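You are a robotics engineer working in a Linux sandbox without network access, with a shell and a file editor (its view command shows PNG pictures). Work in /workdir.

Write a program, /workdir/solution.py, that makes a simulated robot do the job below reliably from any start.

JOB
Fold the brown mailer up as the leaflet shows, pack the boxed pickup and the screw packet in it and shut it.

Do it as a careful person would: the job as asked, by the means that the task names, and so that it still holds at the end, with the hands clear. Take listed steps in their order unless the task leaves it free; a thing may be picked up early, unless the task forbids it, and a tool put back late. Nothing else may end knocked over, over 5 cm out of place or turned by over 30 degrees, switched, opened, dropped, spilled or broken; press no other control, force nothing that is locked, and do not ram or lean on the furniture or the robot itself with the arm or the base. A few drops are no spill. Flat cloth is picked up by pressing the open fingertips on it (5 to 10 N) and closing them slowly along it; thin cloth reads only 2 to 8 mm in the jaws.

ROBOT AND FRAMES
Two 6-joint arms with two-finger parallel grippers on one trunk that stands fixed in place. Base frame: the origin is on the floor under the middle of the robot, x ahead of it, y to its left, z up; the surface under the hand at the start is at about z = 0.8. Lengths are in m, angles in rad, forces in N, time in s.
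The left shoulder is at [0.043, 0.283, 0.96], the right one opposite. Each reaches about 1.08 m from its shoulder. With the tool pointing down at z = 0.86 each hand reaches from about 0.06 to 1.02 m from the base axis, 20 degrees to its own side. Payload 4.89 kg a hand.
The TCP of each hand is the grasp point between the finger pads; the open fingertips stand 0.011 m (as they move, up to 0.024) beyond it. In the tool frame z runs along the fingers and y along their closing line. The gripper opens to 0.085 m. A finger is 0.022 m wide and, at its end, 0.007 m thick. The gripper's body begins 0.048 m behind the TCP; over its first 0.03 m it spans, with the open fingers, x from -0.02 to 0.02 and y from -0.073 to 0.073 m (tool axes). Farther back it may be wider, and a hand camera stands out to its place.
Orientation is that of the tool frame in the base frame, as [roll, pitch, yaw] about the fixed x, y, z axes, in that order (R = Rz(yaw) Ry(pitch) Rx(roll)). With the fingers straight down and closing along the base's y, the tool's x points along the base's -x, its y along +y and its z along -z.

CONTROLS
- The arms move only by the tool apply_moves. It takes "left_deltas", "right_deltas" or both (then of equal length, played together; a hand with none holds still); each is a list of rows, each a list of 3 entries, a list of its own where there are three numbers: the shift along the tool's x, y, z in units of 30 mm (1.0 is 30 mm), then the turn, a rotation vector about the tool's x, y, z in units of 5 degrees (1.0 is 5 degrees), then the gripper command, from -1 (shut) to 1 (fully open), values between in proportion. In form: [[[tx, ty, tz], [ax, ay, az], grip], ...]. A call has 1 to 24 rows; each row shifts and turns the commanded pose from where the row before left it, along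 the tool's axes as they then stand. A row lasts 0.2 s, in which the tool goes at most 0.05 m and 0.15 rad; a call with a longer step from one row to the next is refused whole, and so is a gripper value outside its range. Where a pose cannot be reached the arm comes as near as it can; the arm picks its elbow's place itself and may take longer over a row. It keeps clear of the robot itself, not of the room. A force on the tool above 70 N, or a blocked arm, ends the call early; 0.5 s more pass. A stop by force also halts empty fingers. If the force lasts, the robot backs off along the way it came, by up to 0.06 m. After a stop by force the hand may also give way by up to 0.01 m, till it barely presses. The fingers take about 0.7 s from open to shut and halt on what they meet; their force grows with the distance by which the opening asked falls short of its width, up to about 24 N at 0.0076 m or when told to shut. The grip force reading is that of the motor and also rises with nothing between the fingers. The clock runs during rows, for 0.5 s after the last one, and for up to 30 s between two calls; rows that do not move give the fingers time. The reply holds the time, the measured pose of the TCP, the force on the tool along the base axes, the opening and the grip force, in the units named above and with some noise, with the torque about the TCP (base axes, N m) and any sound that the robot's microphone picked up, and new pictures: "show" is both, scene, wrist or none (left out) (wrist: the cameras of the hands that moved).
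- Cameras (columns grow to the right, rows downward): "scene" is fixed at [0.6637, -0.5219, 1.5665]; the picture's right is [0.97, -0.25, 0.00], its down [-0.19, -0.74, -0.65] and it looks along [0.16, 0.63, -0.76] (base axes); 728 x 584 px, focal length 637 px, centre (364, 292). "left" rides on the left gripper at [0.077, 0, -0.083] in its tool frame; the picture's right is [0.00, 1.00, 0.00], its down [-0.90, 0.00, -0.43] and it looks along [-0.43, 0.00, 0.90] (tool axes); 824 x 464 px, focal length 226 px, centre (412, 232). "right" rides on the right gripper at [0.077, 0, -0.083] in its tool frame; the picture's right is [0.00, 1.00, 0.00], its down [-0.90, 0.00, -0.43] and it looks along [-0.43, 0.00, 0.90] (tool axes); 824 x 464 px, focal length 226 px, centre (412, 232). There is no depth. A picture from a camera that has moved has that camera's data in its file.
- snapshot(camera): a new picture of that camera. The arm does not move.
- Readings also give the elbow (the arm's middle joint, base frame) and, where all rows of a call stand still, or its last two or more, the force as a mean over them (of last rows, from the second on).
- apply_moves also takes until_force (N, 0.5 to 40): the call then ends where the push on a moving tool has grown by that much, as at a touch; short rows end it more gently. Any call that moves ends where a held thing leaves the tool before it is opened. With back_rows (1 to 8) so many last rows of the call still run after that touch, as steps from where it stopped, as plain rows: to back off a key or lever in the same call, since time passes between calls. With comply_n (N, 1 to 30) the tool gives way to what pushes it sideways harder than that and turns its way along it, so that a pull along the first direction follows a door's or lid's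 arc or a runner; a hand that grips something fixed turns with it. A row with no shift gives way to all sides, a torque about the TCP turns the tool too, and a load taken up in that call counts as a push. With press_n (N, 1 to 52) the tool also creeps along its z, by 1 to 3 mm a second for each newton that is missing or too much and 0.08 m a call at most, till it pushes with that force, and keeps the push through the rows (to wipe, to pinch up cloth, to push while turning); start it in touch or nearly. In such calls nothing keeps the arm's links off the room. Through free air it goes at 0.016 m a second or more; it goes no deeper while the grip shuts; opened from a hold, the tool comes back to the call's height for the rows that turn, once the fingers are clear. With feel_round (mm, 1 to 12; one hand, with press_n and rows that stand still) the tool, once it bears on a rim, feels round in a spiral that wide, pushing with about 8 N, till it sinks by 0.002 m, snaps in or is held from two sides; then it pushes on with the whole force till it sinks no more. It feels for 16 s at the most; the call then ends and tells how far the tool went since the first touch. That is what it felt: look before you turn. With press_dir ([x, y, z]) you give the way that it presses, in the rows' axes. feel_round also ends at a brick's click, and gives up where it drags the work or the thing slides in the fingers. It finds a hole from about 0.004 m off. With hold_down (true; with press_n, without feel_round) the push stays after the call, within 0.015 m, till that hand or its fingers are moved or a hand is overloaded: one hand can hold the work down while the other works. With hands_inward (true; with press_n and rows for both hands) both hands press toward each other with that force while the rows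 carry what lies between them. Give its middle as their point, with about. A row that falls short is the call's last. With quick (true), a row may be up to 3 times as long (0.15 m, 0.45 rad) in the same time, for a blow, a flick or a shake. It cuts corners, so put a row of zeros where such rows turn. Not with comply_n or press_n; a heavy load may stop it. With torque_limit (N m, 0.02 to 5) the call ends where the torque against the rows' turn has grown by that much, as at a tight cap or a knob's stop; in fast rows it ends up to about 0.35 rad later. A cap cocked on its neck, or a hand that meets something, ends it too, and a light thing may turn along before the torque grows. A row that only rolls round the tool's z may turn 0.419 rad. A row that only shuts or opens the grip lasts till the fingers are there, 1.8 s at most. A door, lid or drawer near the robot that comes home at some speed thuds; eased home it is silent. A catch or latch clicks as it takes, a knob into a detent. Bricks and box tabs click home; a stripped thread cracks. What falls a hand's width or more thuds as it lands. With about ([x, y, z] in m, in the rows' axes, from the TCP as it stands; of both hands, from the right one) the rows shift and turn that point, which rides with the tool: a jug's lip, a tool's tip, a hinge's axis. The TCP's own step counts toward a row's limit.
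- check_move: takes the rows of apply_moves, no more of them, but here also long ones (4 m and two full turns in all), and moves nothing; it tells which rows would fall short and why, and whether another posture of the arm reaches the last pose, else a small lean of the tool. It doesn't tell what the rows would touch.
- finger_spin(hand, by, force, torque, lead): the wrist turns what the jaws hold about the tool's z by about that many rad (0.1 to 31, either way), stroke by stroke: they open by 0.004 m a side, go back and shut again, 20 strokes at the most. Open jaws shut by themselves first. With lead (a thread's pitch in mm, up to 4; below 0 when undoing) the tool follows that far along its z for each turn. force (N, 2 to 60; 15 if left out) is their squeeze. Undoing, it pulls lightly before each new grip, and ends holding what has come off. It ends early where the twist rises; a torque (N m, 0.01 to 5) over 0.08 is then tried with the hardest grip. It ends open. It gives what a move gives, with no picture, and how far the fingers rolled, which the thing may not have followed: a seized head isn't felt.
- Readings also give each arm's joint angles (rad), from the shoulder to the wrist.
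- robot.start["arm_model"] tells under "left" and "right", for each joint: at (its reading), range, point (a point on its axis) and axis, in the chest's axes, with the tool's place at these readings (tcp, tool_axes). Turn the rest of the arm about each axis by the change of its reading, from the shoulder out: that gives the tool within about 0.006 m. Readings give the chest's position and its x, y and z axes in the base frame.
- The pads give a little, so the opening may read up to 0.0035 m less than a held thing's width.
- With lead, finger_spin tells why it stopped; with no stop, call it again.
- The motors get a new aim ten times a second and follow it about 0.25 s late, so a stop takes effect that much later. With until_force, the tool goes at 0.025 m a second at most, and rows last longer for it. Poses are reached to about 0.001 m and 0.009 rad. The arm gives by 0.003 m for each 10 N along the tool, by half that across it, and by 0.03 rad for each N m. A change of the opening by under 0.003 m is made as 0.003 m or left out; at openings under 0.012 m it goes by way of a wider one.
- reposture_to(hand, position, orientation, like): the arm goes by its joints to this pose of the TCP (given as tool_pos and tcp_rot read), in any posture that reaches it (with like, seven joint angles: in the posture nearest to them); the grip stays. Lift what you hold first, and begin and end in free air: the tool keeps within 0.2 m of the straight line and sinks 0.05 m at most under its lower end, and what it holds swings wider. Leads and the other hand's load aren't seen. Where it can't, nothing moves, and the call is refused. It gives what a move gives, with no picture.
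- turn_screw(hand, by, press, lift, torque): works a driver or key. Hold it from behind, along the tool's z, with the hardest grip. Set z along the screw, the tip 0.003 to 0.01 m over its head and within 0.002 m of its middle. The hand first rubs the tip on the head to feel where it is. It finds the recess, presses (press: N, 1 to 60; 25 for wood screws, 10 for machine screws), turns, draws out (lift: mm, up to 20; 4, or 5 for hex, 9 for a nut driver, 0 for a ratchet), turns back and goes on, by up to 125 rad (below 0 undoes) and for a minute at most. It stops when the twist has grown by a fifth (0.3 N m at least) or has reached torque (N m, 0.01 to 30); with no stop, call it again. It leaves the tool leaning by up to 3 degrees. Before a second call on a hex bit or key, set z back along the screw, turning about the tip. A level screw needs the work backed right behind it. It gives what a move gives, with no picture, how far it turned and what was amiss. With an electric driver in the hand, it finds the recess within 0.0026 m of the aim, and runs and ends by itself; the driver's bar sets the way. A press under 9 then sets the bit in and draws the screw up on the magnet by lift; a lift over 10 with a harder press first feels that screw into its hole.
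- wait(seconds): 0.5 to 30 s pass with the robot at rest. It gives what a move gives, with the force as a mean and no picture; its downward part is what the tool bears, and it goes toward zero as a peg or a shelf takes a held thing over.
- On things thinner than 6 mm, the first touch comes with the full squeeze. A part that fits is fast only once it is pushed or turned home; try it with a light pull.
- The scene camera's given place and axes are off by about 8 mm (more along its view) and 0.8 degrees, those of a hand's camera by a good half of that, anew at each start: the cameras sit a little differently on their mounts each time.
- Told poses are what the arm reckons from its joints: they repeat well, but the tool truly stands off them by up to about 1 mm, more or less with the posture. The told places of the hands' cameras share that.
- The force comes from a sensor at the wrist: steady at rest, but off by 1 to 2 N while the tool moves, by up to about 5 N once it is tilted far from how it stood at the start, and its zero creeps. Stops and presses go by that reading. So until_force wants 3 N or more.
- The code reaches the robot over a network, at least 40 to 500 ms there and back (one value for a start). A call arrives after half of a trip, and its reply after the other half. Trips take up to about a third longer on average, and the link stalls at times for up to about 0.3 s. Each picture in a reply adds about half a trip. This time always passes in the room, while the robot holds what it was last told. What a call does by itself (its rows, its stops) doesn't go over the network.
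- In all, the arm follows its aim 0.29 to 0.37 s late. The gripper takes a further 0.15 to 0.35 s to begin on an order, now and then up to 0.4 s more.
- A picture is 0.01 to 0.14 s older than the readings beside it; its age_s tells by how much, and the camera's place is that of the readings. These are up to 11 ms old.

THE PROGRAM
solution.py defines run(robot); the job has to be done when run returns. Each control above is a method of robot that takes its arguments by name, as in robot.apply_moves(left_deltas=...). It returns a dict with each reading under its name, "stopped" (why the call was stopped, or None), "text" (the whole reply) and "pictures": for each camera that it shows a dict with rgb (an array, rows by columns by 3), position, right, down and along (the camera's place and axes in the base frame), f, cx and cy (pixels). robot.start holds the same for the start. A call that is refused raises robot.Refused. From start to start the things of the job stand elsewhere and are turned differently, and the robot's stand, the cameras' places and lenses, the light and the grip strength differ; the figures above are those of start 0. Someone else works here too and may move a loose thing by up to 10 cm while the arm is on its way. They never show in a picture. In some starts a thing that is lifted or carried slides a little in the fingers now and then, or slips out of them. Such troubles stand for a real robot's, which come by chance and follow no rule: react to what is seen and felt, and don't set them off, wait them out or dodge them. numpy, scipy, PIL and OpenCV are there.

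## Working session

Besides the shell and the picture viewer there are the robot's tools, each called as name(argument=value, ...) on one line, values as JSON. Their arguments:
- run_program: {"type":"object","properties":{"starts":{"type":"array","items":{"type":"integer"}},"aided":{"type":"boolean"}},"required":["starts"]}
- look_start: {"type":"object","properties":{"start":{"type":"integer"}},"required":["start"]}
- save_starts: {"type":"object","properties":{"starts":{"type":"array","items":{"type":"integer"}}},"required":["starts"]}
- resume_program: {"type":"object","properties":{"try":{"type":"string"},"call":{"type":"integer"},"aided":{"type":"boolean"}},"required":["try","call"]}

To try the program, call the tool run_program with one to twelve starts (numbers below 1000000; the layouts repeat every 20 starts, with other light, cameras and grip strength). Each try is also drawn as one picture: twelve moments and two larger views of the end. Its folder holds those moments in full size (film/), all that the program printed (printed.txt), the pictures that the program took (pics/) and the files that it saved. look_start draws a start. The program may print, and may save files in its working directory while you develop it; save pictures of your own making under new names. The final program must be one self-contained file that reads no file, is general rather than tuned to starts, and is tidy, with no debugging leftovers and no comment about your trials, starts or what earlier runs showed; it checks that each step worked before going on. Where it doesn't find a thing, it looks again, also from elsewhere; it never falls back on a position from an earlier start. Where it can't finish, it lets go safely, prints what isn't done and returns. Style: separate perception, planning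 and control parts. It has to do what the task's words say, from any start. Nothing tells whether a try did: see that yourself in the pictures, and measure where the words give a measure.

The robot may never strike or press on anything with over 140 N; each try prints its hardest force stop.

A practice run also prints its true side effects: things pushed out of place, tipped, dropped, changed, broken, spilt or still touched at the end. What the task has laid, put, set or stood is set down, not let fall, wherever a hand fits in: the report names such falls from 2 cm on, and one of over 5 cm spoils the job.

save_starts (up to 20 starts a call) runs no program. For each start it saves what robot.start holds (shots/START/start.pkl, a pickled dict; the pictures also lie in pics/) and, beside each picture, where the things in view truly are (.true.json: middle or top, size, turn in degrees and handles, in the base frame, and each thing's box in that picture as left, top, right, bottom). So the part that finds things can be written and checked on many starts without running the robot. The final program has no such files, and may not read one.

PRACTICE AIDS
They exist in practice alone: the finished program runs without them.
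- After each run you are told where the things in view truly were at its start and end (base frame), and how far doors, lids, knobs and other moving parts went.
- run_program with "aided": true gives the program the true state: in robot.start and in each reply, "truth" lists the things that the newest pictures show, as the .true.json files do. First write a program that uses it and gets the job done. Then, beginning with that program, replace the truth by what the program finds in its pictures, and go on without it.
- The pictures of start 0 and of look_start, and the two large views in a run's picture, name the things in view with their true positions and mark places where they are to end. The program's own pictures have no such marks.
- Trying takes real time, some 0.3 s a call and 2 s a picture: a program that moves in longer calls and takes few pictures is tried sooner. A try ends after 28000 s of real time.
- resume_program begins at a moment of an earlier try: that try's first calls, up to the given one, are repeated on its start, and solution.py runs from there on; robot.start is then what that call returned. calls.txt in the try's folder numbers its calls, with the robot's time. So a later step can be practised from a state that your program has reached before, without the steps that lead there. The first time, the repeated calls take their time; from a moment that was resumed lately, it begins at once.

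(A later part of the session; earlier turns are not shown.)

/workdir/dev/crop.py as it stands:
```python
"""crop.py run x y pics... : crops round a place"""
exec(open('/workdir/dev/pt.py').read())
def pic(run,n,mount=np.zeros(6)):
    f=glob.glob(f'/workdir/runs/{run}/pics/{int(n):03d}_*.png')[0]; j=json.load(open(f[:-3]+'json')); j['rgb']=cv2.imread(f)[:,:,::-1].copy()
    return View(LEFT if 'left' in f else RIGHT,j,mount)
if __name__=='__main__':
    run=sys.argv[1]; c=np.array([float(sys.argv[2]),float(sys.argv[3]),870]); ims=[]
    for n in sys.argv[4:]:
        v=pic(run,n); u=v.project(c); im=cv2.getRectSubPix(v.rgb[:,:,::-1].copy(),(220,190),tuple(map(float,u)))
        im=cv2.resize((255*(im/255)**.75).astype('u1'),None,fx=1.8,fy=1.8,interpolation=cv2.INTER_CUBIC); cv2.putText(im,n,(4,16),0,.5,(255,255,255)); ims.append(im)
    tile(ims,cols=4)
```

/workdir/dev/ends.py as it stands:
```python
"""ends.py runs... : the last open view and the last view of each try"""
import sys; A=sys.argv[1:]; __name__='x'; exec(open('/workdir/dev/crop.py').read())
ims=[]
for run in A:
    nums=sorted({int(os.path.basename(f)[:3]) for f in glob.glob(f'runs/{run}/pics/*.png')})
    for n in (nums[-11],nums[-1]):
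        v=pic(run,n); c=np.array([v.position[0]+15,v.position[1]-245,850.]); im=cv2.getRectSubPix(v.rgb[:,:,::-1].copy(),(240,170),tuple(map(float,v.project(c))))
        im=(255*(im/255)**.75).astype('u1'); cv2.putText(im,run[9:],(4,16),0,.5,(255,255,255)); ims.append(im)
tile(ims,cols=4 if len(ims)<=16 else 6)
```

run_program(starts=[45019,50017,51012,52005,53009,54014,55018,56013])

```text
start 45019: the program ran to its end; ended at 1482 s after 522 calls; force stops 0; side effects: none; picture: runs/070_start45019/film.png
truly, at the start (base frame, m): brown mailer middle [0.713, -0.105, 0.801], turned 33.0 degrees; boxed pickup middle [0.949, 0.162, 0.809], turned -63.0 degrees; brown mailer inside top [0.711, -0.102, 0.803], turned 33.0 degrees; screw packet middle [0.838, -0.27, 0.808], turned -100.0 degrees; brown mailer left inner wall middle [0.56, -0.205, 0.801], turned to -0.0 degrees (shut 90.0, open 0.0); brown mailer left wall top middle [0.587, -0.188, 0.801], turned to -0.0 degrees (shut 90.0, open 0.0); felt polishing block middle [0.631, -0.497, 0.818], turned -102.0 degrees; brown mailer left front ear middle [0.666, -0.225, 0.801], turned to -0.0 degrees (shut 90.0, open 0.0); brown mailer left outer wall middle [0.614, -0.17, 0.801], turned to -0.0 degrees (shut 90.0, open 0.0); brown mailer left back ear middle [0.584, -0.101, 0.801], turned to 0.0 degrees (shut 90.0, open 0.0); brown mailer front wall middle [0.754, -0.169, 0.801], turned to -0.0 degrees (shut 90.0, open 0.0); brown mailer left lid wing middle [0.549, -0.034, 0.801], turned to 0.0 degrees (shut 90.0, open 0.0); cloths drawer middle [0.536, -0.22, 0.671], slid to 0.0 (shut 0.0, open 0.336); brown mailer back wall middle [0.671, -0.042, 0.801], turned to -0.0 degrees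 (shut 90.0, open 0.0); open wax tin middle [0.787, -0.531, 0.81], turned -102.0 degrees
truly, at the end (base frame, m): brown mailer left wall top middle [0.513, 0.078, 0.86], turned to 90.6 degrees (shut 90.0, open 0.0); brown mailer right wall top middle [0.506, -0.093, 0.861], turned to 89.4 degrees (shut 90.0, open 0.0); brown mailer left outer wall middle [0.514, 0.081, 0.831], turned to 89.5 degrees (shut 90.0, open 0.0); brown mailer left lid wing middle [0.515, 0.068, 0.837], turned to 93.2 degrees (shut 90.0, open 0.0); brown mailer left inner wall middle [0.513, 0.074, 0.832], turned to 88.7 degrees (shut 90.0, open 0.0); brown mailer right outer wall middle [0.506, -0.096, 0.831], turned to 89.5 degrees (shut 90.0, open 0.0); brown mailer right lid wing middle [0.508, -0.084, 0.837], turned to 91.7 degrees (shut 90.0, open 0.0); brown mailer right inner wall middle [0.506, -0.089, 0.832], turned to 89.9 degrees (shut 90.0, open 0.0); brown mailer lid middle [0.51, -0.007, 0.858], turned to 91.4 degrees (shut 90.0, open 0.0); brown mailer back wall middle [0.556, -0.009, 0.831], turned to 91.3 degrees (shut 90.0, open 0.0); brown mailer tuck flap middle [0.466, -0.006, 0.83], turned to 88.2 degrees (shut 90.0, open 0.0); brown mailer front wall middle [0.463, -0.005, 0.831], turned to 89.1 degrees (shut 90.0, open 0.0); cloths drawer middle [0.536, -0.22, 0.671], slid to 0.0 (shut 0.0, open 0.336); felt polishing block middle [0.631, -0.497, 0.818], turned -102.0 degrees; strings drawer middle [0.661, 0.346, 0.671], slid to 0.0 (shut 0.0, open 0.336); open wax tin middle [0.787, -0.531, 0.81], turned -102.0 degrees
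truly, parts that move: brown mailer left inner wall turns from 90 (shut) to 0 (open) degrees: -0 at the start, -0 to 109.2 on the way, 88.7 at the end; brown mailer left wall top turns from 90 (shut) to 0 (open) degrees: -0 at the start, -0.4 to 98.9 on the way, 90.6 at the end; brown mailer left front ear turns from 90 (shut) to 0 (open) degrees: -0 at the start, -32.8 to 165.9 on the way, 89.4 at the end; brown mailer left outer wall turns from 90 (shut) to 0 (open) degrees: -0 at the start, -0 to 90.4 on the way, 89.5 at the end; brown mailer left back ear turns from 90 (shut) to 0 (open) degrees: 0 at the start, -21 to 166.5 on the way, 89.4 at the end; brown mailer front wall turns from 90 (shut) to 0 (open) degrees: -0 at the start, -0 to 148 on the way, 89.1 at the end; brown mailer left lid wing turns from 90 (shut) to 0 (open) degrees: 0 at the start, -0.7 to 165.8 on the way, 93.2 at the end; cloths drawer slides from 0 (shut) to 336 (open) mm: 0 at the start, 0 to 0 on the way, 0 at the end
The mailer is folded, packed and shut.

start 50017: the program ran to its end; ended at 1307 s after 535 calls; force stops 0; side effects: none; picture: runs/070_start50017/film.png
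truly, at the start (base frame, m): brown mailer middle [0.758, -0.201, 0.801], turned 13.0 degrees; boxed pickup middle [0.919, 0.031, 0.809], turned -121.0 degrees; brown mailer inside top [0.757, -0.197, 0.803], turned 13.0 degrees; screw packet middle [0.815, -0.421, 0.808], turned -91.0 degrees; brown mailer left front ear middle [0.672, -0.297, 0.801], turned to -0.0 degrees (shut 90.0, open 0.0); brown mailer left inner wall middle [0.58, -0.241, 0.801], turned to -0.0 degrees (shut 90.0, open 0.0); brown mailer left wall top middle [0.611, -0.234, 0.801], turned to -0.0 degrees (shut 90.0, open 0.0); brown mailer left outer wall middle [0.643, -0.227, 0.801], turned to -0.0 degrees (shut 90.0, open 0.0); brown mailer front wall middle [0.775, -0.275, 0.801], turned to -0.0 degrees (shut 90.0, open 0.0); brown mailer left back ear middle [0.64, -0.151, 0.801], turned to 0.0 degrees (shut 90.0, open 0.0); felt polishing block middle [0.64, -0.642, 0.818], turned -99.0 degrees; brown mailer back wall middle [0.742, -0.127, 0.801], turned to -0.0 degrees (shut 90.0, open 0.0); brown mailer left lid wing middle [0.63, -0.076, 0.801], turned to 0.0 degrees (shut 90.0, open 0.0); cloths drawer middle [0.532, -0.371, 0.671], slid to 0.0 (shut 0.0, open 0.336); brown mailer right front ear middle [0.877, -0.25, 0.801], turned to -0.0 degrees (shut 90.0, open 0.0); mailer leaflet middle [0.997, -0.358, 0.943], turned -110.0 degrees
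truly, at the end (base frame, m): brown mailer left wall top middle [0.516, 0.076, 0.861], turned to 89.5 degrees (shut 90.0, open 0.0); brown mailer right wall top middle [0.504, -0.094, 0.861], turned to 87.8 degrees (shut 90.0, open 0.0); brown mailer left outer wall middle [0.517, 0.079, 0.831], turned to 89.5 degrees (shut 90.0, open 0.0); brown mailer left lid wing middle [0.517, 0.067, 0.837], turned to 90.0 degrees (shut 90.0, open 0.0); brown mailer left inner wall middle [0.516, 0.072, 0.832], turned to 89.8 degrees (shut 90.0, open 0.0); brown mailer right outer wall middle [0.504, -0.098, 0.831], turned to 89.5 degrees (shut 90.0, open 0.0); brown mailer right lid wing middle [0.507, -0.086, 0.837], turned to 90.3 degrees (shut 90.0, open 0.0); brown mailer right inner wall middle [0.505, -0.091, 0.832], turned to 91.5 degrees (shut 90.0, open 0.0); brown mailer lid middle [0.511, -0.009, 0.858], turned to 91.4 degrees (shut 90.0, open 0.0); brown mailer back wall middle [0.556, -0.013, 0.831], turned to 91.3 degrees (shut 90.0, open 0.0); brown mailer tuck flap middle [0.466, -0.006, 0.83], turned to 88.2 degrees (shut 90.0, open 0.0); brown mailer front wall middle [0.463, -0.006, 0.831], turned to 89.1 degrees (shut 90.0, open 0.0); strings drawer middle [0.626, 0.201, 0.671], slid to 0.0 (shut 0.0, open 0.336); cloths drawer middle [0.532, -0.371, 0.671], slid to 0.0 (shut 0.0, open 0.336); nine-volt battery middle [0.795, 0.501, 0.812], turned -99.0 degrees
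truly, parts that move: brown mailer left front ear turns from 90 (shut) to 0 (open) degrees: -0 at the start, -37.6 to 168 on the way, 89.4 at the end; brown mailer left inner wall turns from 90 (shut) to 0 (open) degrees: -0 at the start, -0 to 106.8 on the way, 89.8 at the end; brown mailer left wall top turns from 90 (shut) to 0 (open) degrees: -0 at the start, -0.4 to 98.7 on the way, 89.5 at the end; brown mailer left outer wall turns from 90 (shut) to 0 (open) degrees: -0 at the start, -0.5 to 90.4 on the way, 89.5 at the end; brown mailer front wall turns from 90 (shut) to 0 (open) degrees: -0 at the start, -0 to 149.1 on the way, 89.1 at the end; brown mailer left back ear turns from 90 (shut) to 0 (open) degrees: 0 at the start, -20.3 to 165.1 on the way, 89.4 at the end; brown mailer back wall turns from 90 (shut) to 0 (open) degrees: -0 at the start, -0 to 145.1 on the way, 91.3 at the end; brown mailer left lid wing turns from 90 (shut) to 0 (open) degrees: 0 at the start, -0.8 to 162.7 on the way, 90 at the end
The mailer is folded, packed and shut.

start 51012: the program ran to its end; ended at 1403 s after 473 calls; force stops 0; side effects: none; picture: runs/070_start51012/film.png
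truly, at the start (base frame, m): brown mailer middle [0.712, 0.116, 0.801], turned -62.0 degrees; boxed pickup middle [0.875, 0.375, 0.809], turned -68.0 degrees; brown mailer inside top [0.715, 0.118, 0.803], turned -62.0 degrees; screw packet middle [0.955, -0.07, 0.808], turned -82.0 degrees; brown mailer left inner wall middle [0.626, 0.278, 0.801], turned to -0.0 degrees (shut 90.0, open 0.0); brown mailer left wall top middle [0.641, 0.249, 0.801], turned to -0.0 degrees (shut 90.0, open 0.0); brown mailer left back ear middle [0.728, 0.244, 0.801], turned to 0.0 degrees (shut 90.0, open 0.0); brown mailer left outer wall middle [0.656, 0.22, 0.801], turned to -0.0 degrees (shut 90.0, open 0.0); brown mailer right front ear middle [0.695, -0.011, 0.801], turned to -0.0 degrees (shut 90.0, open 0.0); brown mailer left lid wing middle [0.798, 0.273, 0.801], turned to 0.0 degrees (shut 90.0, open 0.0); brown mailer front wall middle [0.645, 0.081, 0.801], turned to -0.0 degrees (shut 90.0, open 0.0); brown mailer left front ear middle [0.597, 0.174, 0.801], turned to -0.0 degrees (shut 90.0, open 0.0); brown mailer right outer wall middle [0.767, 0.012, 0.801], turned to -0.0 degrees (shut 90.0, open 0.0); brown mailer right wall top middle [0.783, -0.017, 0.801], turned to -0.0 degrees (shut 90.0, open 0.0); brown mailer right inner wall middle [0.798, -0.045, 0.801], turned to -0.0 degrees (shut 90.0, open 0.0); brown mailer back wall middle [0.779, 0.152, 0.801], turned to -0.0 degrees (shut 90.0, open 0.0)
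truly, at the end (base frame, m): brown mailer left wall top middle [0.503, 0.076, 0.861], turned to 89.5 degrees (shut 90.0, open 0.0); brown mailer right wall top middle [0.484, -0.094, 0.861], turned to 87.6 degrees (shut 90.0, open 0.0); brown mailer left outer wall middle [0.504, 0.079, 0.831], turned to 89.5 degrees (shut 90.0, open 0.0); brown mailer left lid wing middle [0.504, 0.067, 0.837], turned to 91.8 degrees (shut 90.0, open 0.0); brown mailer left inner wall middle [0.503, 0.072, 0.832], turned to 89.8 degrees (shut 90.0, open 0.0); brown mailer right outer wall middle [0.483, -0.097, 0.831], turned to 89.5 degrees (shut 90.0, open 0.0); brown mailer right lid wing middle [0.487, -0.085, 0.837], turned to 92.3 degrees (shut 90.0, open 0.0); brown mailer right inner wall middle [0.484, -0.09, 0.832], turned to 91.7 degrees (shut 90.0, open 0.0); brown mailer lid middle [0.494, -0.009, 0.858], turned to 91.3 degrees (shut 90.0, open 0.0); brown mailer back wall middle [0.539, -0.014, 0.831], turned to 91.3 degrees (shut 90.0, open 0.0); brown mailer tuck flap middle [0.45, -0.004, 0.83], turned to 88.3 degrees (shut 90.0, open 0.0); brown mailer front wall middle [0.447, -0.004, 0.831], turned to 89.1 degrees (shut 90.0, open 0.0); felt polishing block middle [0.81, -0.35, 0.818], turned -81.0 degrees; cloths drawer middle [0.623, -0.126, 0.671], slid to 0.0 (shut 0.0, open 0.336); strings drawer middle [0.535, 0.448, 0.671], slid to 0.0 (shut 0.0, open 0.336)
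truly, parts that move: brown mailer left inner wall turns from 90 (shut) to 0 (open) degrees: -0 at the start, -0 to 109 on the way, 89.8 at the end; brown mailer left wall top turns from 90 (shut) to 0 (open) degrees: -0 at the start, -0.3 to 98.9 on the way, 89.5 at the end; brown mailer left back ear turns from 90 (shut) to 0 (open) degrees: 0 at the start, -16.4 to 167.3 on the way, 89.4 at the end; brown mailer left outer wall turns from 90 (shut) to 0 (open) degrees: -0 at the start, -0 to 90.4 on the way, 89.5 at the end; brown mailer right front ear turns from 90 (shut) to 0 (open) degrees: -0 at the start, -34.8 to 157.9 on the way, 89.4 at the end; brown mailer left lid wing turns from 90 (shut) to 0 (open) degrees: 0 at the start, -1.5 to 163.4 on the way, 91.8 at the end; brown mailer front wall turns from 90 (shut) to 0 (open) degrees: -0 at the start, -0 to 148.5 on the way, 89.1 at the end; brown mailer left front ear turns from 90 (shut) to 0 (open) degrees: -0 at the start, -34.8 to 162.8 on the way, 89.4 at the end
The mailer is folded, packed and shut.

start 52005: the program ran to its end; ended at 1289 s after 528 calls; force stops 0; side effects: none; picture: runs/070_start52005/film.png
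truly, at the start (base frame, m): brown mailer middle [0.768, -0.108, 0.801], turned 79.0 degrees; boxed pickup middle [0.915, 0.114, 0.809], turned -78.0 degrees; brown mailer inside top [0.764, -0.107, 0.803], turned 79.0 degrees; screw packet middle [0.909, -0.337, 0.808], turned -118.0 degrees; brown mailer left lid wing middle [0.602, -0.175, 0.801], turned to 0.0 degrees (shut 90.0, open 0.0); brown mailer left back ear middle [0.675, -0.196, 0.801], turned to 0.0 degrees (shut 90.0, open 0.0); brown mailer left inner wall middle [0.733, -0.287, 0.801], turned to -0.0 degrees (shut 90.0, open 0.0); brown mailer left wall top middle [0.739, -0.256, 0.801], turned to -0.0 degrees (shut 90.0, open 0.0); brown mailer left outer wall middle [0.746, -0.223, 0.801], turned to -0.0 degrees (shut 90.0, open 0.0); brown mailer tuck flap middle [0.551, -0.065, 0.801], turned to -0.0 degrees (shut 90.0, open 0.0); cloths drawer middle [0.569, -0.344, 0.671], slid to 0.0 (shut 0.0, open 0.336); brown mailer lid middle [0.62, -0.079, 0.801], turned to -0.0 degrees (shut 90.0, open 0.0); brown mailer back wall middle [0.693, -0.093, 0.801], turned to -0.0 degrees (shut 90.0, open 0.0); felt polishing block middle [0.713, -0.598, 0.818], turned -92.0 degrees; brown mailer left front ear middle [0.821, -0.225, 0.801], turned to -0.0 degrees (shut 90.0, open 0.0)
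truly, at the end (base frame, m): brown mailer left wall top middle [0.517, 0.08, 0.861], turned to 90.4 degrees (shut 90.0, open 0.0); brown mailer right wall top middle [0.502, -0.09, 0.86], turned to 90.7 degrees (shut 90.0, open 0.0); brown mailer left outer wall middle [0.517, 0.083, 0.831], turned to 89.5 degrees (shut 90.0, open 0.0); brown mailer left lid wing middle [0.518, 0.071, 0.837], turned to 91.0 degrees (shut 90.0, open 0.0); brown mailer left inner wall middle [0.517, 0.076, 0.832], turned to 88.9 degrees (shut 90.0, open 0.0); brown mailer right outer wall middle [0.502, -0.093, 0.831], turned to 89.5 degrees (shut 90.0, open 0.0); brown mailer right lid wing middle [0.504, -0.082, 0.837], turned to 89.0 degrees (shut 90.0, open 0.0); brown mailer right inner wall middle [0.502, -0.086, 0.832], turned to 88.6 degrees (shut 90.0, open 0.0); brown mailer lid middle [0.51, -0.005, 0.858], turned to 91.5 degrees (shut 90.0, open 0.0); brown mailer back wall middle [0.555, -0.009, 0.831], turned to 91.3 degrees (shut 90.0, open 0.0); brown mailer tuck flap middle [0.466, -0.001, 0.83], turned to 88.1 degrees (shut 90.0, open 0.0); brown mailer front wall middle [0.463, -0.001, 0.831], turned to 89.1 degrees (shut 90.0, open 0.0); nine-volt battery middle [0.716, 0.555, 0.812], turned -92.0 degrees
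truly, parts that move: brown mailer left lid wing turns from 90 (shut) to 0 (open) degrees: 0 at the start, -1.2 to 165.4 on the way, 91 at the end; brown mailer left back ear turns from 90 (shut) to 0 (open) degrees: 0 at the start, -19.7 to 164.4 on the way, 89.4 at the end; brown mailer left inner wall turns from 90 (shut) to 0 (open) degrees: -0 at the start, -0 to 103.5 on the way, 88.9 at the end; brown mailer left wall top turns from 90 (shut) to 0 (open) degrees: -0 at the start, -0.4 to 98.5 on the way, 90.4 at the end; brown mailer left outer wall turns from 90 (shut) to 0 (open) degrees: -0 at the start, -0.6 to 90.4 on the way, 89.5 at the end; brown mailer tuck flap turns from 90 (shut) to 0 (open) degrees: -0 at the start, -4.2 to 131 on the way, 88.1 at the end; cloths drawer slides from 0 (shut) to 336 (open) mm: 0 at the start, 0 to 0 on the way, 0 at the end; brown mailer lid turns from 90 (shut) to 0 (open) degrees: -0 at the start, -61.3 to 91.5 on the way, 91.5 at the end
The mailer is folded, packed and shut.

start 53009: the program ran to its end; ended at 1376 s after 510 calls; force stops 0; side effects: none; picture: runs/070_start53009/film.png
truly, at the start (base frame, m): brown mailer middle [0.816, 0.153, 0.801], turned 137.0 degrees; boxed pickup middle [0.93, 0.35, 0.809], turned -107.0 degrees; brown mailer inside top [0.813, 0.15, 0.803], turned 137.0 degrees; screw packet middle [0.912, -0.091, 0.808], turned -66.0 degrees; brown mailer right inner wall middle [0.683, 0.279, 0.801], turned to -0.0 degrees (shut 90.0, open 0.0); brown mailer tuck flap middle [0.664, -0.008, 0.801], turned to -0.0 degrees (shut 90.0, open 0.0); brown mailer right wall top middle [0.706, 0.257, 0.801], turned to -0.0 degrees (shut 90.0, open 0.0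); brown mailer right outer wall middle [0.73, 0.234, 0.801], turned to -0.0 degrees (shut 90.0, open 0.0); brown mailer right back ear middle [0.688, 0.171, 0.801], turned to 0.0 degrees (shut 90.0, open 0.0); brown mailer lid middle [0.712, 0.044, 0.801], turned to -0.0 degrees (shut 90.0, open 0.0); brown mailer right lid wing middle [0.641, 0.111, 0.801], turned to 0.0 degrees (shut 90.0, open 0.0); brown mailer left lid wing middle [0.784, -0.024, 0.801], turned to 0.0 degrees (shut 90.0, open 0.0); brown mailer right front ear middle [0.791, 0.279, 0.801], turned to -0.0 degrees (shut 90.0, open 0.0); felt polishing block middle [0.789, -0.336, 0.818], turned -86.0 degrees; brown mailer back wall middle [0.763, 0.097, 0.801], turned to -0.0 degrees (shut 90.0, open 0.0); cloths drawer middle [0.621, -0.096, 0.671], slid to 0.0 (shut 0.0, open 0.336)
truly, at the end (base frame, m): brown mailer left wall top middle [0.518, 0.083, 0.86], turned to 90.5 degrees (shut 90.0, open 0.0); brown mailer right wall top middle [0.506, -0.087, 0.861], turned to 89.8 degrees (shut 90.0, open 0.0); brown mailer left outer wall middle [0.518, 0.086, 0.831], turned to 89.5 degrees (shut 90.0, open 0.0); brown mailer left lid wing middle [0.519, 0.074, 0.837], turned to 91.1 degrees (shut 90.0, open 0.0); brown mailer left inner wall middle [0.518, 0.079, 0.832], turned to 88.8 degrees (shut 90.0, open 0.0); brown mailer right outer wall middle [0.505, -0.091, 0.831], turned to 89.5 degrees (shut 90.0, open 0.0); brown mailer right lid wing middle [0.508, -0.079, 0.837], turned to 91.1 degrees (shut 90.0, open 0.0); brown mailer right inner wall middle [0.506, -0.084, 0.832], turned to 89.5 degrees (shut 90.0, open 0.0); brown mailer lid middle [0.512, -0.002, 0.858], turned to 91.5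 degrees (shut 90.0, open 0.0); brown mailer back wall middle [0.558, -0.006, 0.831], turned to 91.2 degrees (shut 90.0, open 0.0); brown mailer tuck flap middle [0.468, 0.001, 0.83], turned to 88.1 degrees (shut 90.0, open 0.0); brown mailer front wall middle [0.465, 0.001, 0.831], turned to 89.2 degrees (shut 90.0, open 0.0); felt polishing block middle [0.789, -0.336, 0.818], turned -86.0 degrees; cloths drawer middle [0.621, -0.096, 0.671], slid to 0.0 (shut 0.0, open 0.336); strings drawer middle [0.584, 0.482, 0.671], slid to 0.0 (shut 0.0, open 0.336)
truly, parts that move: brown mailer right inner wall turns from 90 (shut) to 0 (open) degrees: -0 at the start, -0 to 109.9 on the way, 89.5 at the end; brown mailer tuck flap turns from 90 (shut) to 0 (open) degrees: -0 at the start, -4.2 to 132.6 on the way, 88.1 at the end; brown mailer right wall top turns from 90 (shut) to 0 (open) degrees: -0 at the start, -0 to 98.2 on the way, 89.8 at the end; brown mailer right outer wall turns from 90 (shut) to 0 (open) degrees: -0 at the start, -0 to 90.4 on the way, 89.5 at the end; brown mailer right back ear turns from 90 (shut) to 0 (open) degrees: 0 at the start, -21.4 to 161.8 on the way, 89.4 at the end; brown mailer lid turns from 90 (shut) to 0 (open) degrees: -0 at the start, -62.1 to 91.5 on the way, 91.5 at the end; brown mailer right lid wing turns from 90 (shut) to 0 (open) degrees: 0 at the start, 0 to 165.1 on the way, 91.1 at the end; brown mailer left lid wing turns from 90 (shut) to 0 (open) degrees: 0 at the start, -1 to 163.4 on the way, 91.1 at the end
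The mailer is folded, packed and shut.

start 54014: the program ran to its end; ended at 1167 s after 483 calls; force stops 0; side effects: none; picture: runs/070_start54014/film.png
truly, at the start (base frame, m): brown mailer middle [0.728, -0.005, 0.801], turned -67.0 degrees; boxed pickup middle [0.873, 0.305, 0.809], turned -80.0 degrees; brown mailer inside top [0.732, -0.003, 0.803], turned -67.0 degrees; screw packet middle [0.941, -0.126, 0.808], turned -82.0 degrees; brown mailer right front ear middle [0.7, -0.13, 0.801], turned to -0.0 degrees (shut 90.0, open 0.0); brown mailer front wall middle [0.658, -0.034, 0.801], turned to -0.0 degrees (shut 90.0, open 0.0); nine-volt battery middle [0.608, 0.723, 0.812], turned -82.0 degrees; nine-volt battery middle [0.599, 0.792, 0.812], turned -82.0 degrees; brown mailer right outer wall middle [0.774, -0.114, 0.801], turned to -0.0 degrees (shut 90.0, open 0.0); brown mailer left front ear middle [0.619, 0.064, 0.801], turned to -0.0 degrees (shut 90.0, open 0.0); brown mailer right wall top middle [0.786, -0.144, 0.801], turned to -0.0 degrees (shut 90.0, open 0.0); battery tray middle [0.627, 0.763, 0.808], turned -82.0 degrees; brown mailer right inner wall middle [0.798, -0.174, 0.801], turned to -0.0 degrees (shut 90.0, open 0.0); nine-volt battery middle [0.653, 0.764, 0.812], turned -82.0 degrees; cloths drawer middle [0.612, -0.188, 0.671], slid to 0.0 (shut 0.0, open 0.336); brown mailer left outer wall middle [0.683, 0.104, 0.801], turned to -0.0 degrees (shut 90.0, open 0.0)
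truly, at the end (base frame, m): brown mailer left wall top middle [0.517, 0.078, 0.861], turned to 90.4 degrees (shut 90.0, open 0.0); brown mailer right wall top middle [0.5, -0.092, 0.861], turned to 87.6 degrees (shut 90.0, open 0.0); brown mailer left outer wall middle [0.518, 0.081, 0.831], turned to 89.5 degrees (shut 90.0, open 0.0); brown mailer left lid wing middle [0.518, 0.069, 0.837], turned to 91.8 degrees (shut 90.0, open 0.0); brown mailer left inner wall middle [0.517, 0.074, 0.832], turned to 88.9 degrees (shut 90.0, open 0.0); brown mailer right outer wall middle [0.499, -0.095, 0.831], turned to 89.5 degrees (shut 90.0, open 0.0); brown mailer right lid wing middle [0.502, -0.084, 0.837], turned to 89.0 degrees (shut 90.0, open 0.0); brown mailer right inner wall middle [0.5, -0.088, 0.832], turned to 91.7 degrees (shut 90.0, open 0.0); brown mailer lid middle [0.509, -0.007, 0.858], turned to 91.5 degrees (shut 90.0, open 0.0); brown mailer back wall middle [0.554, -0.012, 0.831], turned to 91.3 degrees (shut 90.0, open 0.0); brown mailer tuck flap middle [0.465, -0.003, 0.83], turned to 88.1 degrees (shut 90.0, open 0.0); brown mailer front wall middle [0.462, -0.002, 0.831], turned to 89.2 degrees (shut 90.0, open 0.0); cloths drawer middle [0.612, -0.188, 0.671], slid to 0.0 (shut 0.0, open 0.336); felt polishing block middle [0.796, -0.416, 0.818], turned -82.0 degrees; strings drawer middle [0.535, 0.387, 0.671], slid to 0.0 (shut 0.0, open 0.336)
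truly, parts that move: brown mailer right front ear turns from 90 (shut) to 0 (open) degrees: -0 at the start, -29.7 to 162.7 on the way, 89.4 at the end; brown mailer front wall turns from 90 (shut) to 0 (open) degrees: -0 at the start, -0 to 147.3 on the way, 89.2 at the end; brown mailer right outer wall turns from 90 (shut) to 0 (open) degrees: -0 at the start, -0 to 90.4 on the way, 89.5 at the end; brown mailer left front ear turns from 90 (shut) to 0 (open) degrees: -0 at the start, -29.7 to 166.5 on the way, 89.4 at the end; brown mailer right wall top turns from 90 (shut) to 0 (open) degrees: -0 at the start, -0 to 94.6 on the way, 87.6 at the end; brown mailer right inner wall turns from 90 (shut) to 0 (open) degrees: -0 at the start, -0 to 110.9 on the way, 91.7 at the end; cloths drawer slides from 0 (shut) to 336 (open) mm: 0 at the start, 0 to 0 on the way, 0 at the end; brown mailer left outer wall turns from 90 (shut) to 0 (open) degrees: -0 at the start, -0.6 to 90.4 on the way, 89.5 at the end
While trying to pack the boxed pickup: stopped in row 4 (left hand): the held thing left the tool; the commanded pose is now the measured one
The mailer is folded, packed and shut.

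start 55018: the program ran to its end; ended at 1244 s after 512 calls; force stops 0; side effects: none; picture: runs/070_start55018/film.png
truly, at the start (base frame, m): brown mailer middle [0.695, 0.039, 0.801], turned -43.0 degrees; boxed pickup middle [0.782, 0.36, 0.809], turned 4.0 degrees; brown mailer inside top [0.698, 0.042, 0.803], turned -43.0 degrees; screw packet middle [0.902, -0.037, 0.808], turned -63.0 degrees; brown mailer front wall middle [0.644, -0.017, 0.801], turned to -0.0 degrees (shut 90.0, open 0.0); brown mailer right front ear middle [0.722, -0.087, 0.801], turned to -0.0 degrees (shut 90.0, open 0.0); brown mailer left front ear middle [0.568, 0.056, 0.801], turned to -0.0 degrees (shut 90.0, open 0.0); brown mailer left inner wall middle [0.562, 0.163, 0.801], turned to -0.0 degrees (shut 90.0, open 0.0); brown mailer left wall top middle [0.585, 0.142, 0.801], turned to -0.0 degrees (shut 90.0, open 0.0); brown mailer left outer wall middle [0.609, 0.119, 0.801], turned to -0.0 degrees (shut 90.0, open 0.0); brown mailer right outer wall middle [0.782, -0.042, 0.801], turned to -0.0 degrees (shut 90.0, open 0.0); brown mailer left back ear middle [0.669, 0.165, 0.801], turned to 0.0 degrees (shut 90.0, open 0.0); brown mailer right wall top middle [0.806, -0.064, 0.801], turned to -0.0 degrees (shut 90.0, open 0.0); brown mailer left lid wing middle [0.726, 0.216, 0.801], turned to 0.0 degrees (shut 90.0, open 0.0); felt polishing block middle [0.779, -0.315, 0.818], turned -77.0 degrees; brown mailer right inner wall middle [0.829, -0.086, 0.801], turned to -0.0 degrees (shut 90.0, open 0.0)
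truly, at the end (base frame, m): brown mailer left wall top middle [0.517, 0.078, 0.861], turned to 89.5 degrees (shut 90.0, open 0.0); brown mailer right wall top middle [0.513, -0.093, 0.86], turned to 91.0 degrees (shut 90.0, open 0.0); brown mailer left outer wall middle [0.517, 0.081, 0.831], turned to 89.5 degrees (shut 90.0, open 0.0); brown mailer right outer wall middle [0.513, -0.096, 0.831], turned to 89.5 degrees (shut 90.0, open 0.0); brown mailer left lid wing middle [0.519, 0.069, 0.837], turned to 90.4 degrees (shut 90.0, open 0.0); brown mailer right lid wing middle [0.515, -0.085, 0.837], turned to 89.0 degrees (shut 90.0, open 0.0); brown mailer left inner wall middle [0.517, 0.074, 0.832], turned to 89.8 degrees (shut 90.0, open 0.0); brown mailer right inner wall middle [0.514, -0.089, 0.832], turned to 88.3 degrees (shut 90.0, open 0.0); brown mailer lid middle [0.516, -0.007, 0.858], turned to 91.5 degrees (shut 90.0, open 0.0); brown mailer back wall middle [0.561, -0.008, 0.831], turned to 91.3 degrees (shut 90.0, open 0.0); brown mailer tuck flap middle [0.471, -0.006, 0.83], turned to 88.1 degrees (shut 90.0, open 0.0); brown mailer front wall middle [0.468, -0.006, 0.831], turned to 89.1 degrees (shut 90.0, open 0.0); felt polishing block middle [0.779, -0.315, 0.818], turned -77.0 degrees; open wax tin middle [0.935, -0.279, 0.81], turned -77.0 degrees; bench tuner switch middle [0.887, 0.443, 0.845], turned to -0.0 degrees (shut 0.0, open 50.0)
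truly, parts that move: brown mailer front wall turns from 90 (shut) to 0 (open) degrees: -0 at the start, -0 to 149.1 on the way, 89.1 at the end; brown mailer right front ear turns from 90 (shut) to 0 (open) degrees: -0 at the start, -37.7 to 160.6 on the way, 89.4 at the end; brown mailer left front ear turns from 90 (shut) to 0 (open) degrees: -0 at the start, -37.7 to 164.4 on the way, 89.4 at the end; brown mailer left inner wall turns from 90 (shut) to 0 (open) degrees: -0 at the start, -0 to 109.1 on the way, 89.8 at the end; brown mailer left wall top turns from 90 (shut) to 0 (open) degrees: -0 at the start, -0.3 to 98.7 on the way, 89.5 at the end; brown mailer left outer wall turns from 90 (shut) to 0 (open) degrees: -0 at the start, -0.4 to 90.4 on the way, 89.5 at the end; brown mailer right outer wall turns from 90 (shut) to 0 (open) degrees: -0 at the start, -0 to 90.4 on the way, 89.5 at the end; brown mailer left back ear turns from 90 (shut) to 0 (open) degrees: 0 at the start, -22.6 to 166.2 on the way, 89.4 at the end
While trying to pack the boxed pickup: stopped in row 13 (left hand): the held thing left the tool; the commanded pose is now the measured one
The mailer is folded, packed and shut.

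start 56013: the program ran to its end; ended at 1158 s after 482 calls; force stops 0; side effects: none; picture: runs/070_start56013/film.png
truly, at the start (base frame, m): brown mailer middle [0.629, -0.102, 0.801], turned -83.0 degrees; boxed pickup middle [0.871, 0.053, 0.809], turned -164.0 degrees; brown mailer inside top [0.633, -0.101, 0.803], turned -83.0 degrees; screw packet middle [0.763, -0.382, 0.808], turned -101.0 degrees; brown mailer left inner wall middle [0.608, 0.08, 0.801], turned to -0.0 degrees (shut 90.0, open 0.0); brown mailer left wall top middle [0.612, 0.048, 0.801], turned to -0.0 degrees (shut 90.0, open 0.0); brown mailer left front ear middle [0.543, -0.006, 0.801], turned to -0.0 degrees (shut 90.0, open 0.0); brown mailer left outer wall middle [0.616, 0.015, 0.801], turned to -0.0 degrees (shut 90.0, open 0.0); brown mailer right inner wall middle [0.65, -0.283, 0.801], turned to -0.0 degrees (shut 90.0, open 0.0); felt polishing block middle [0.539, -0.557, 0.818], turned -104.0 degrees; brown mailer right wall top middle [0.647, -0.252, 0.801], turned to -0.0 degrees (shut 90.0, open 0.0); brown mailer left back ear middle [0.691, 0.011, 0.801], turned to 0.0 degrees (shut 90.0, open 0.0); brown mailer right front ear middle [0.567, -0.215, 0.801], turned to -0.0 degrees (shut 90.0, open 0.0); brown mailer right outer wall middle [0.643, -0.219, 0.801], turned to -0.0 degrees (shut 90.0, open 0.0); brown mailer front wall middle [0.554, -0.11, 0.801], turned to -0.0 degrees (shut 90.0, open 0.0); open wax tin middle [0.694, -0.595, 0.81], turned -104.0 degrees
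truly, at the end (base frame, m): brown mailer left wall top middle [0.51, 0.083, 0.861], turned to 89.8 degrees (shut 90.0, open 0.0); brown mailer right wall top middle [0.502, -0.087, 0.861], turned to 90.0 degrees (shut 90.0, open 0.0); brown mailer left outer wall middle [0.51, 0.086, 0.831], turned to 89.5 degrees (shut 90.0, open 0.0); brown mailer left lid wing middle [0.511, 0.074, 0.837], turned to 90.8 degrees (shut 90.0, open 0.0); brown mailer right outer wall middle [0.502, -0.091, 0.831], turned to 89.5 degrees (shut 90.0, open 0.0); brown mailer left inner wall middle [0.51, 0.079, 0.832], turned to 89.5 degrees (shut 90.0, open 0.0); brown mailer right lid wing middle [0.504, -0.079, 0.837], turned to 90.0 degrees (shut 90.0, open 0.0); brown mailer right inner wall middle [0.502, -0.083, 0.832], turned to 89.3 degrees (shut 90.0, open 0.0); brown mailer lid middle [0.506, -0.002, 0.858], turned to 91.5 degrees (shut 90.0, open 0.0); brown mailer back wall middle [0.552, -0.004, 0.831], turned to 91.3 degrees (shut 90.0, open 0.0); brown mailer tuck flap middle [0.462, 0.0, 0.83], turned to 88.1 degrees (shut 90.0, open 0.0); brown mailer front wall middle [0.459, 0.0, 0.831], turned to 89.1 degrees (shut 90.0, open 0.0); felt polishing block middle [0.539, -0.557, 0.818], turned -104.0 degrees; mailer leaflet middle [0.968, -0.332, 0.943], turned -104.0 degrees
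truly, parts that move: brown mailer left inner wall turns from 90 (shut) to 0 (open) degrees: -0 at the start, -0 to 105.8 on the way, 89.5 at the end; brown mailer left wall top turns from 90 (shut) to 0 (open) degrees: -0 at the start, -0.3 to 98.7 on the way, 89.8 at the end; brown mailer left front ear turns from 90 (shut) to 0 (open) degrees: -0 at the start, -27.9 to 165.6 on the way, 89.4 at the end; brown mailer left outer wall turns from 90 (shut) to 0 (open) degrees: -0 at the start, -0.4 to 90.4 on the way, 89.5 at the end; brown mailer right inner wall turns from 90 (shut) to 0 (open) degrees: -0 at the start, -0 to 109 on the way, 89.3 at the end; brown mailer right wall top turns from 90 (shut) to 0 (open) degrees: -0 at the start, -0 to 95.3 on the way, 90 at the end; brown mailer left back ear turns from 90 (shut) to 0 (open) degrees: 0 at the start, -21.4 to 165.3 on the way, 89.4 at the end; brown mailer right front ear turns from 90 (shut) to 0 (open) degrees: -0 at the start, -27.9 to 161.3 on the way, 89.4 at the end
The mailer is folded, packed and shut.
```

```bash
cd /workdir
python3 dev/ends.py $(ls runs | grep ^070)
```

```text
(no output)
```

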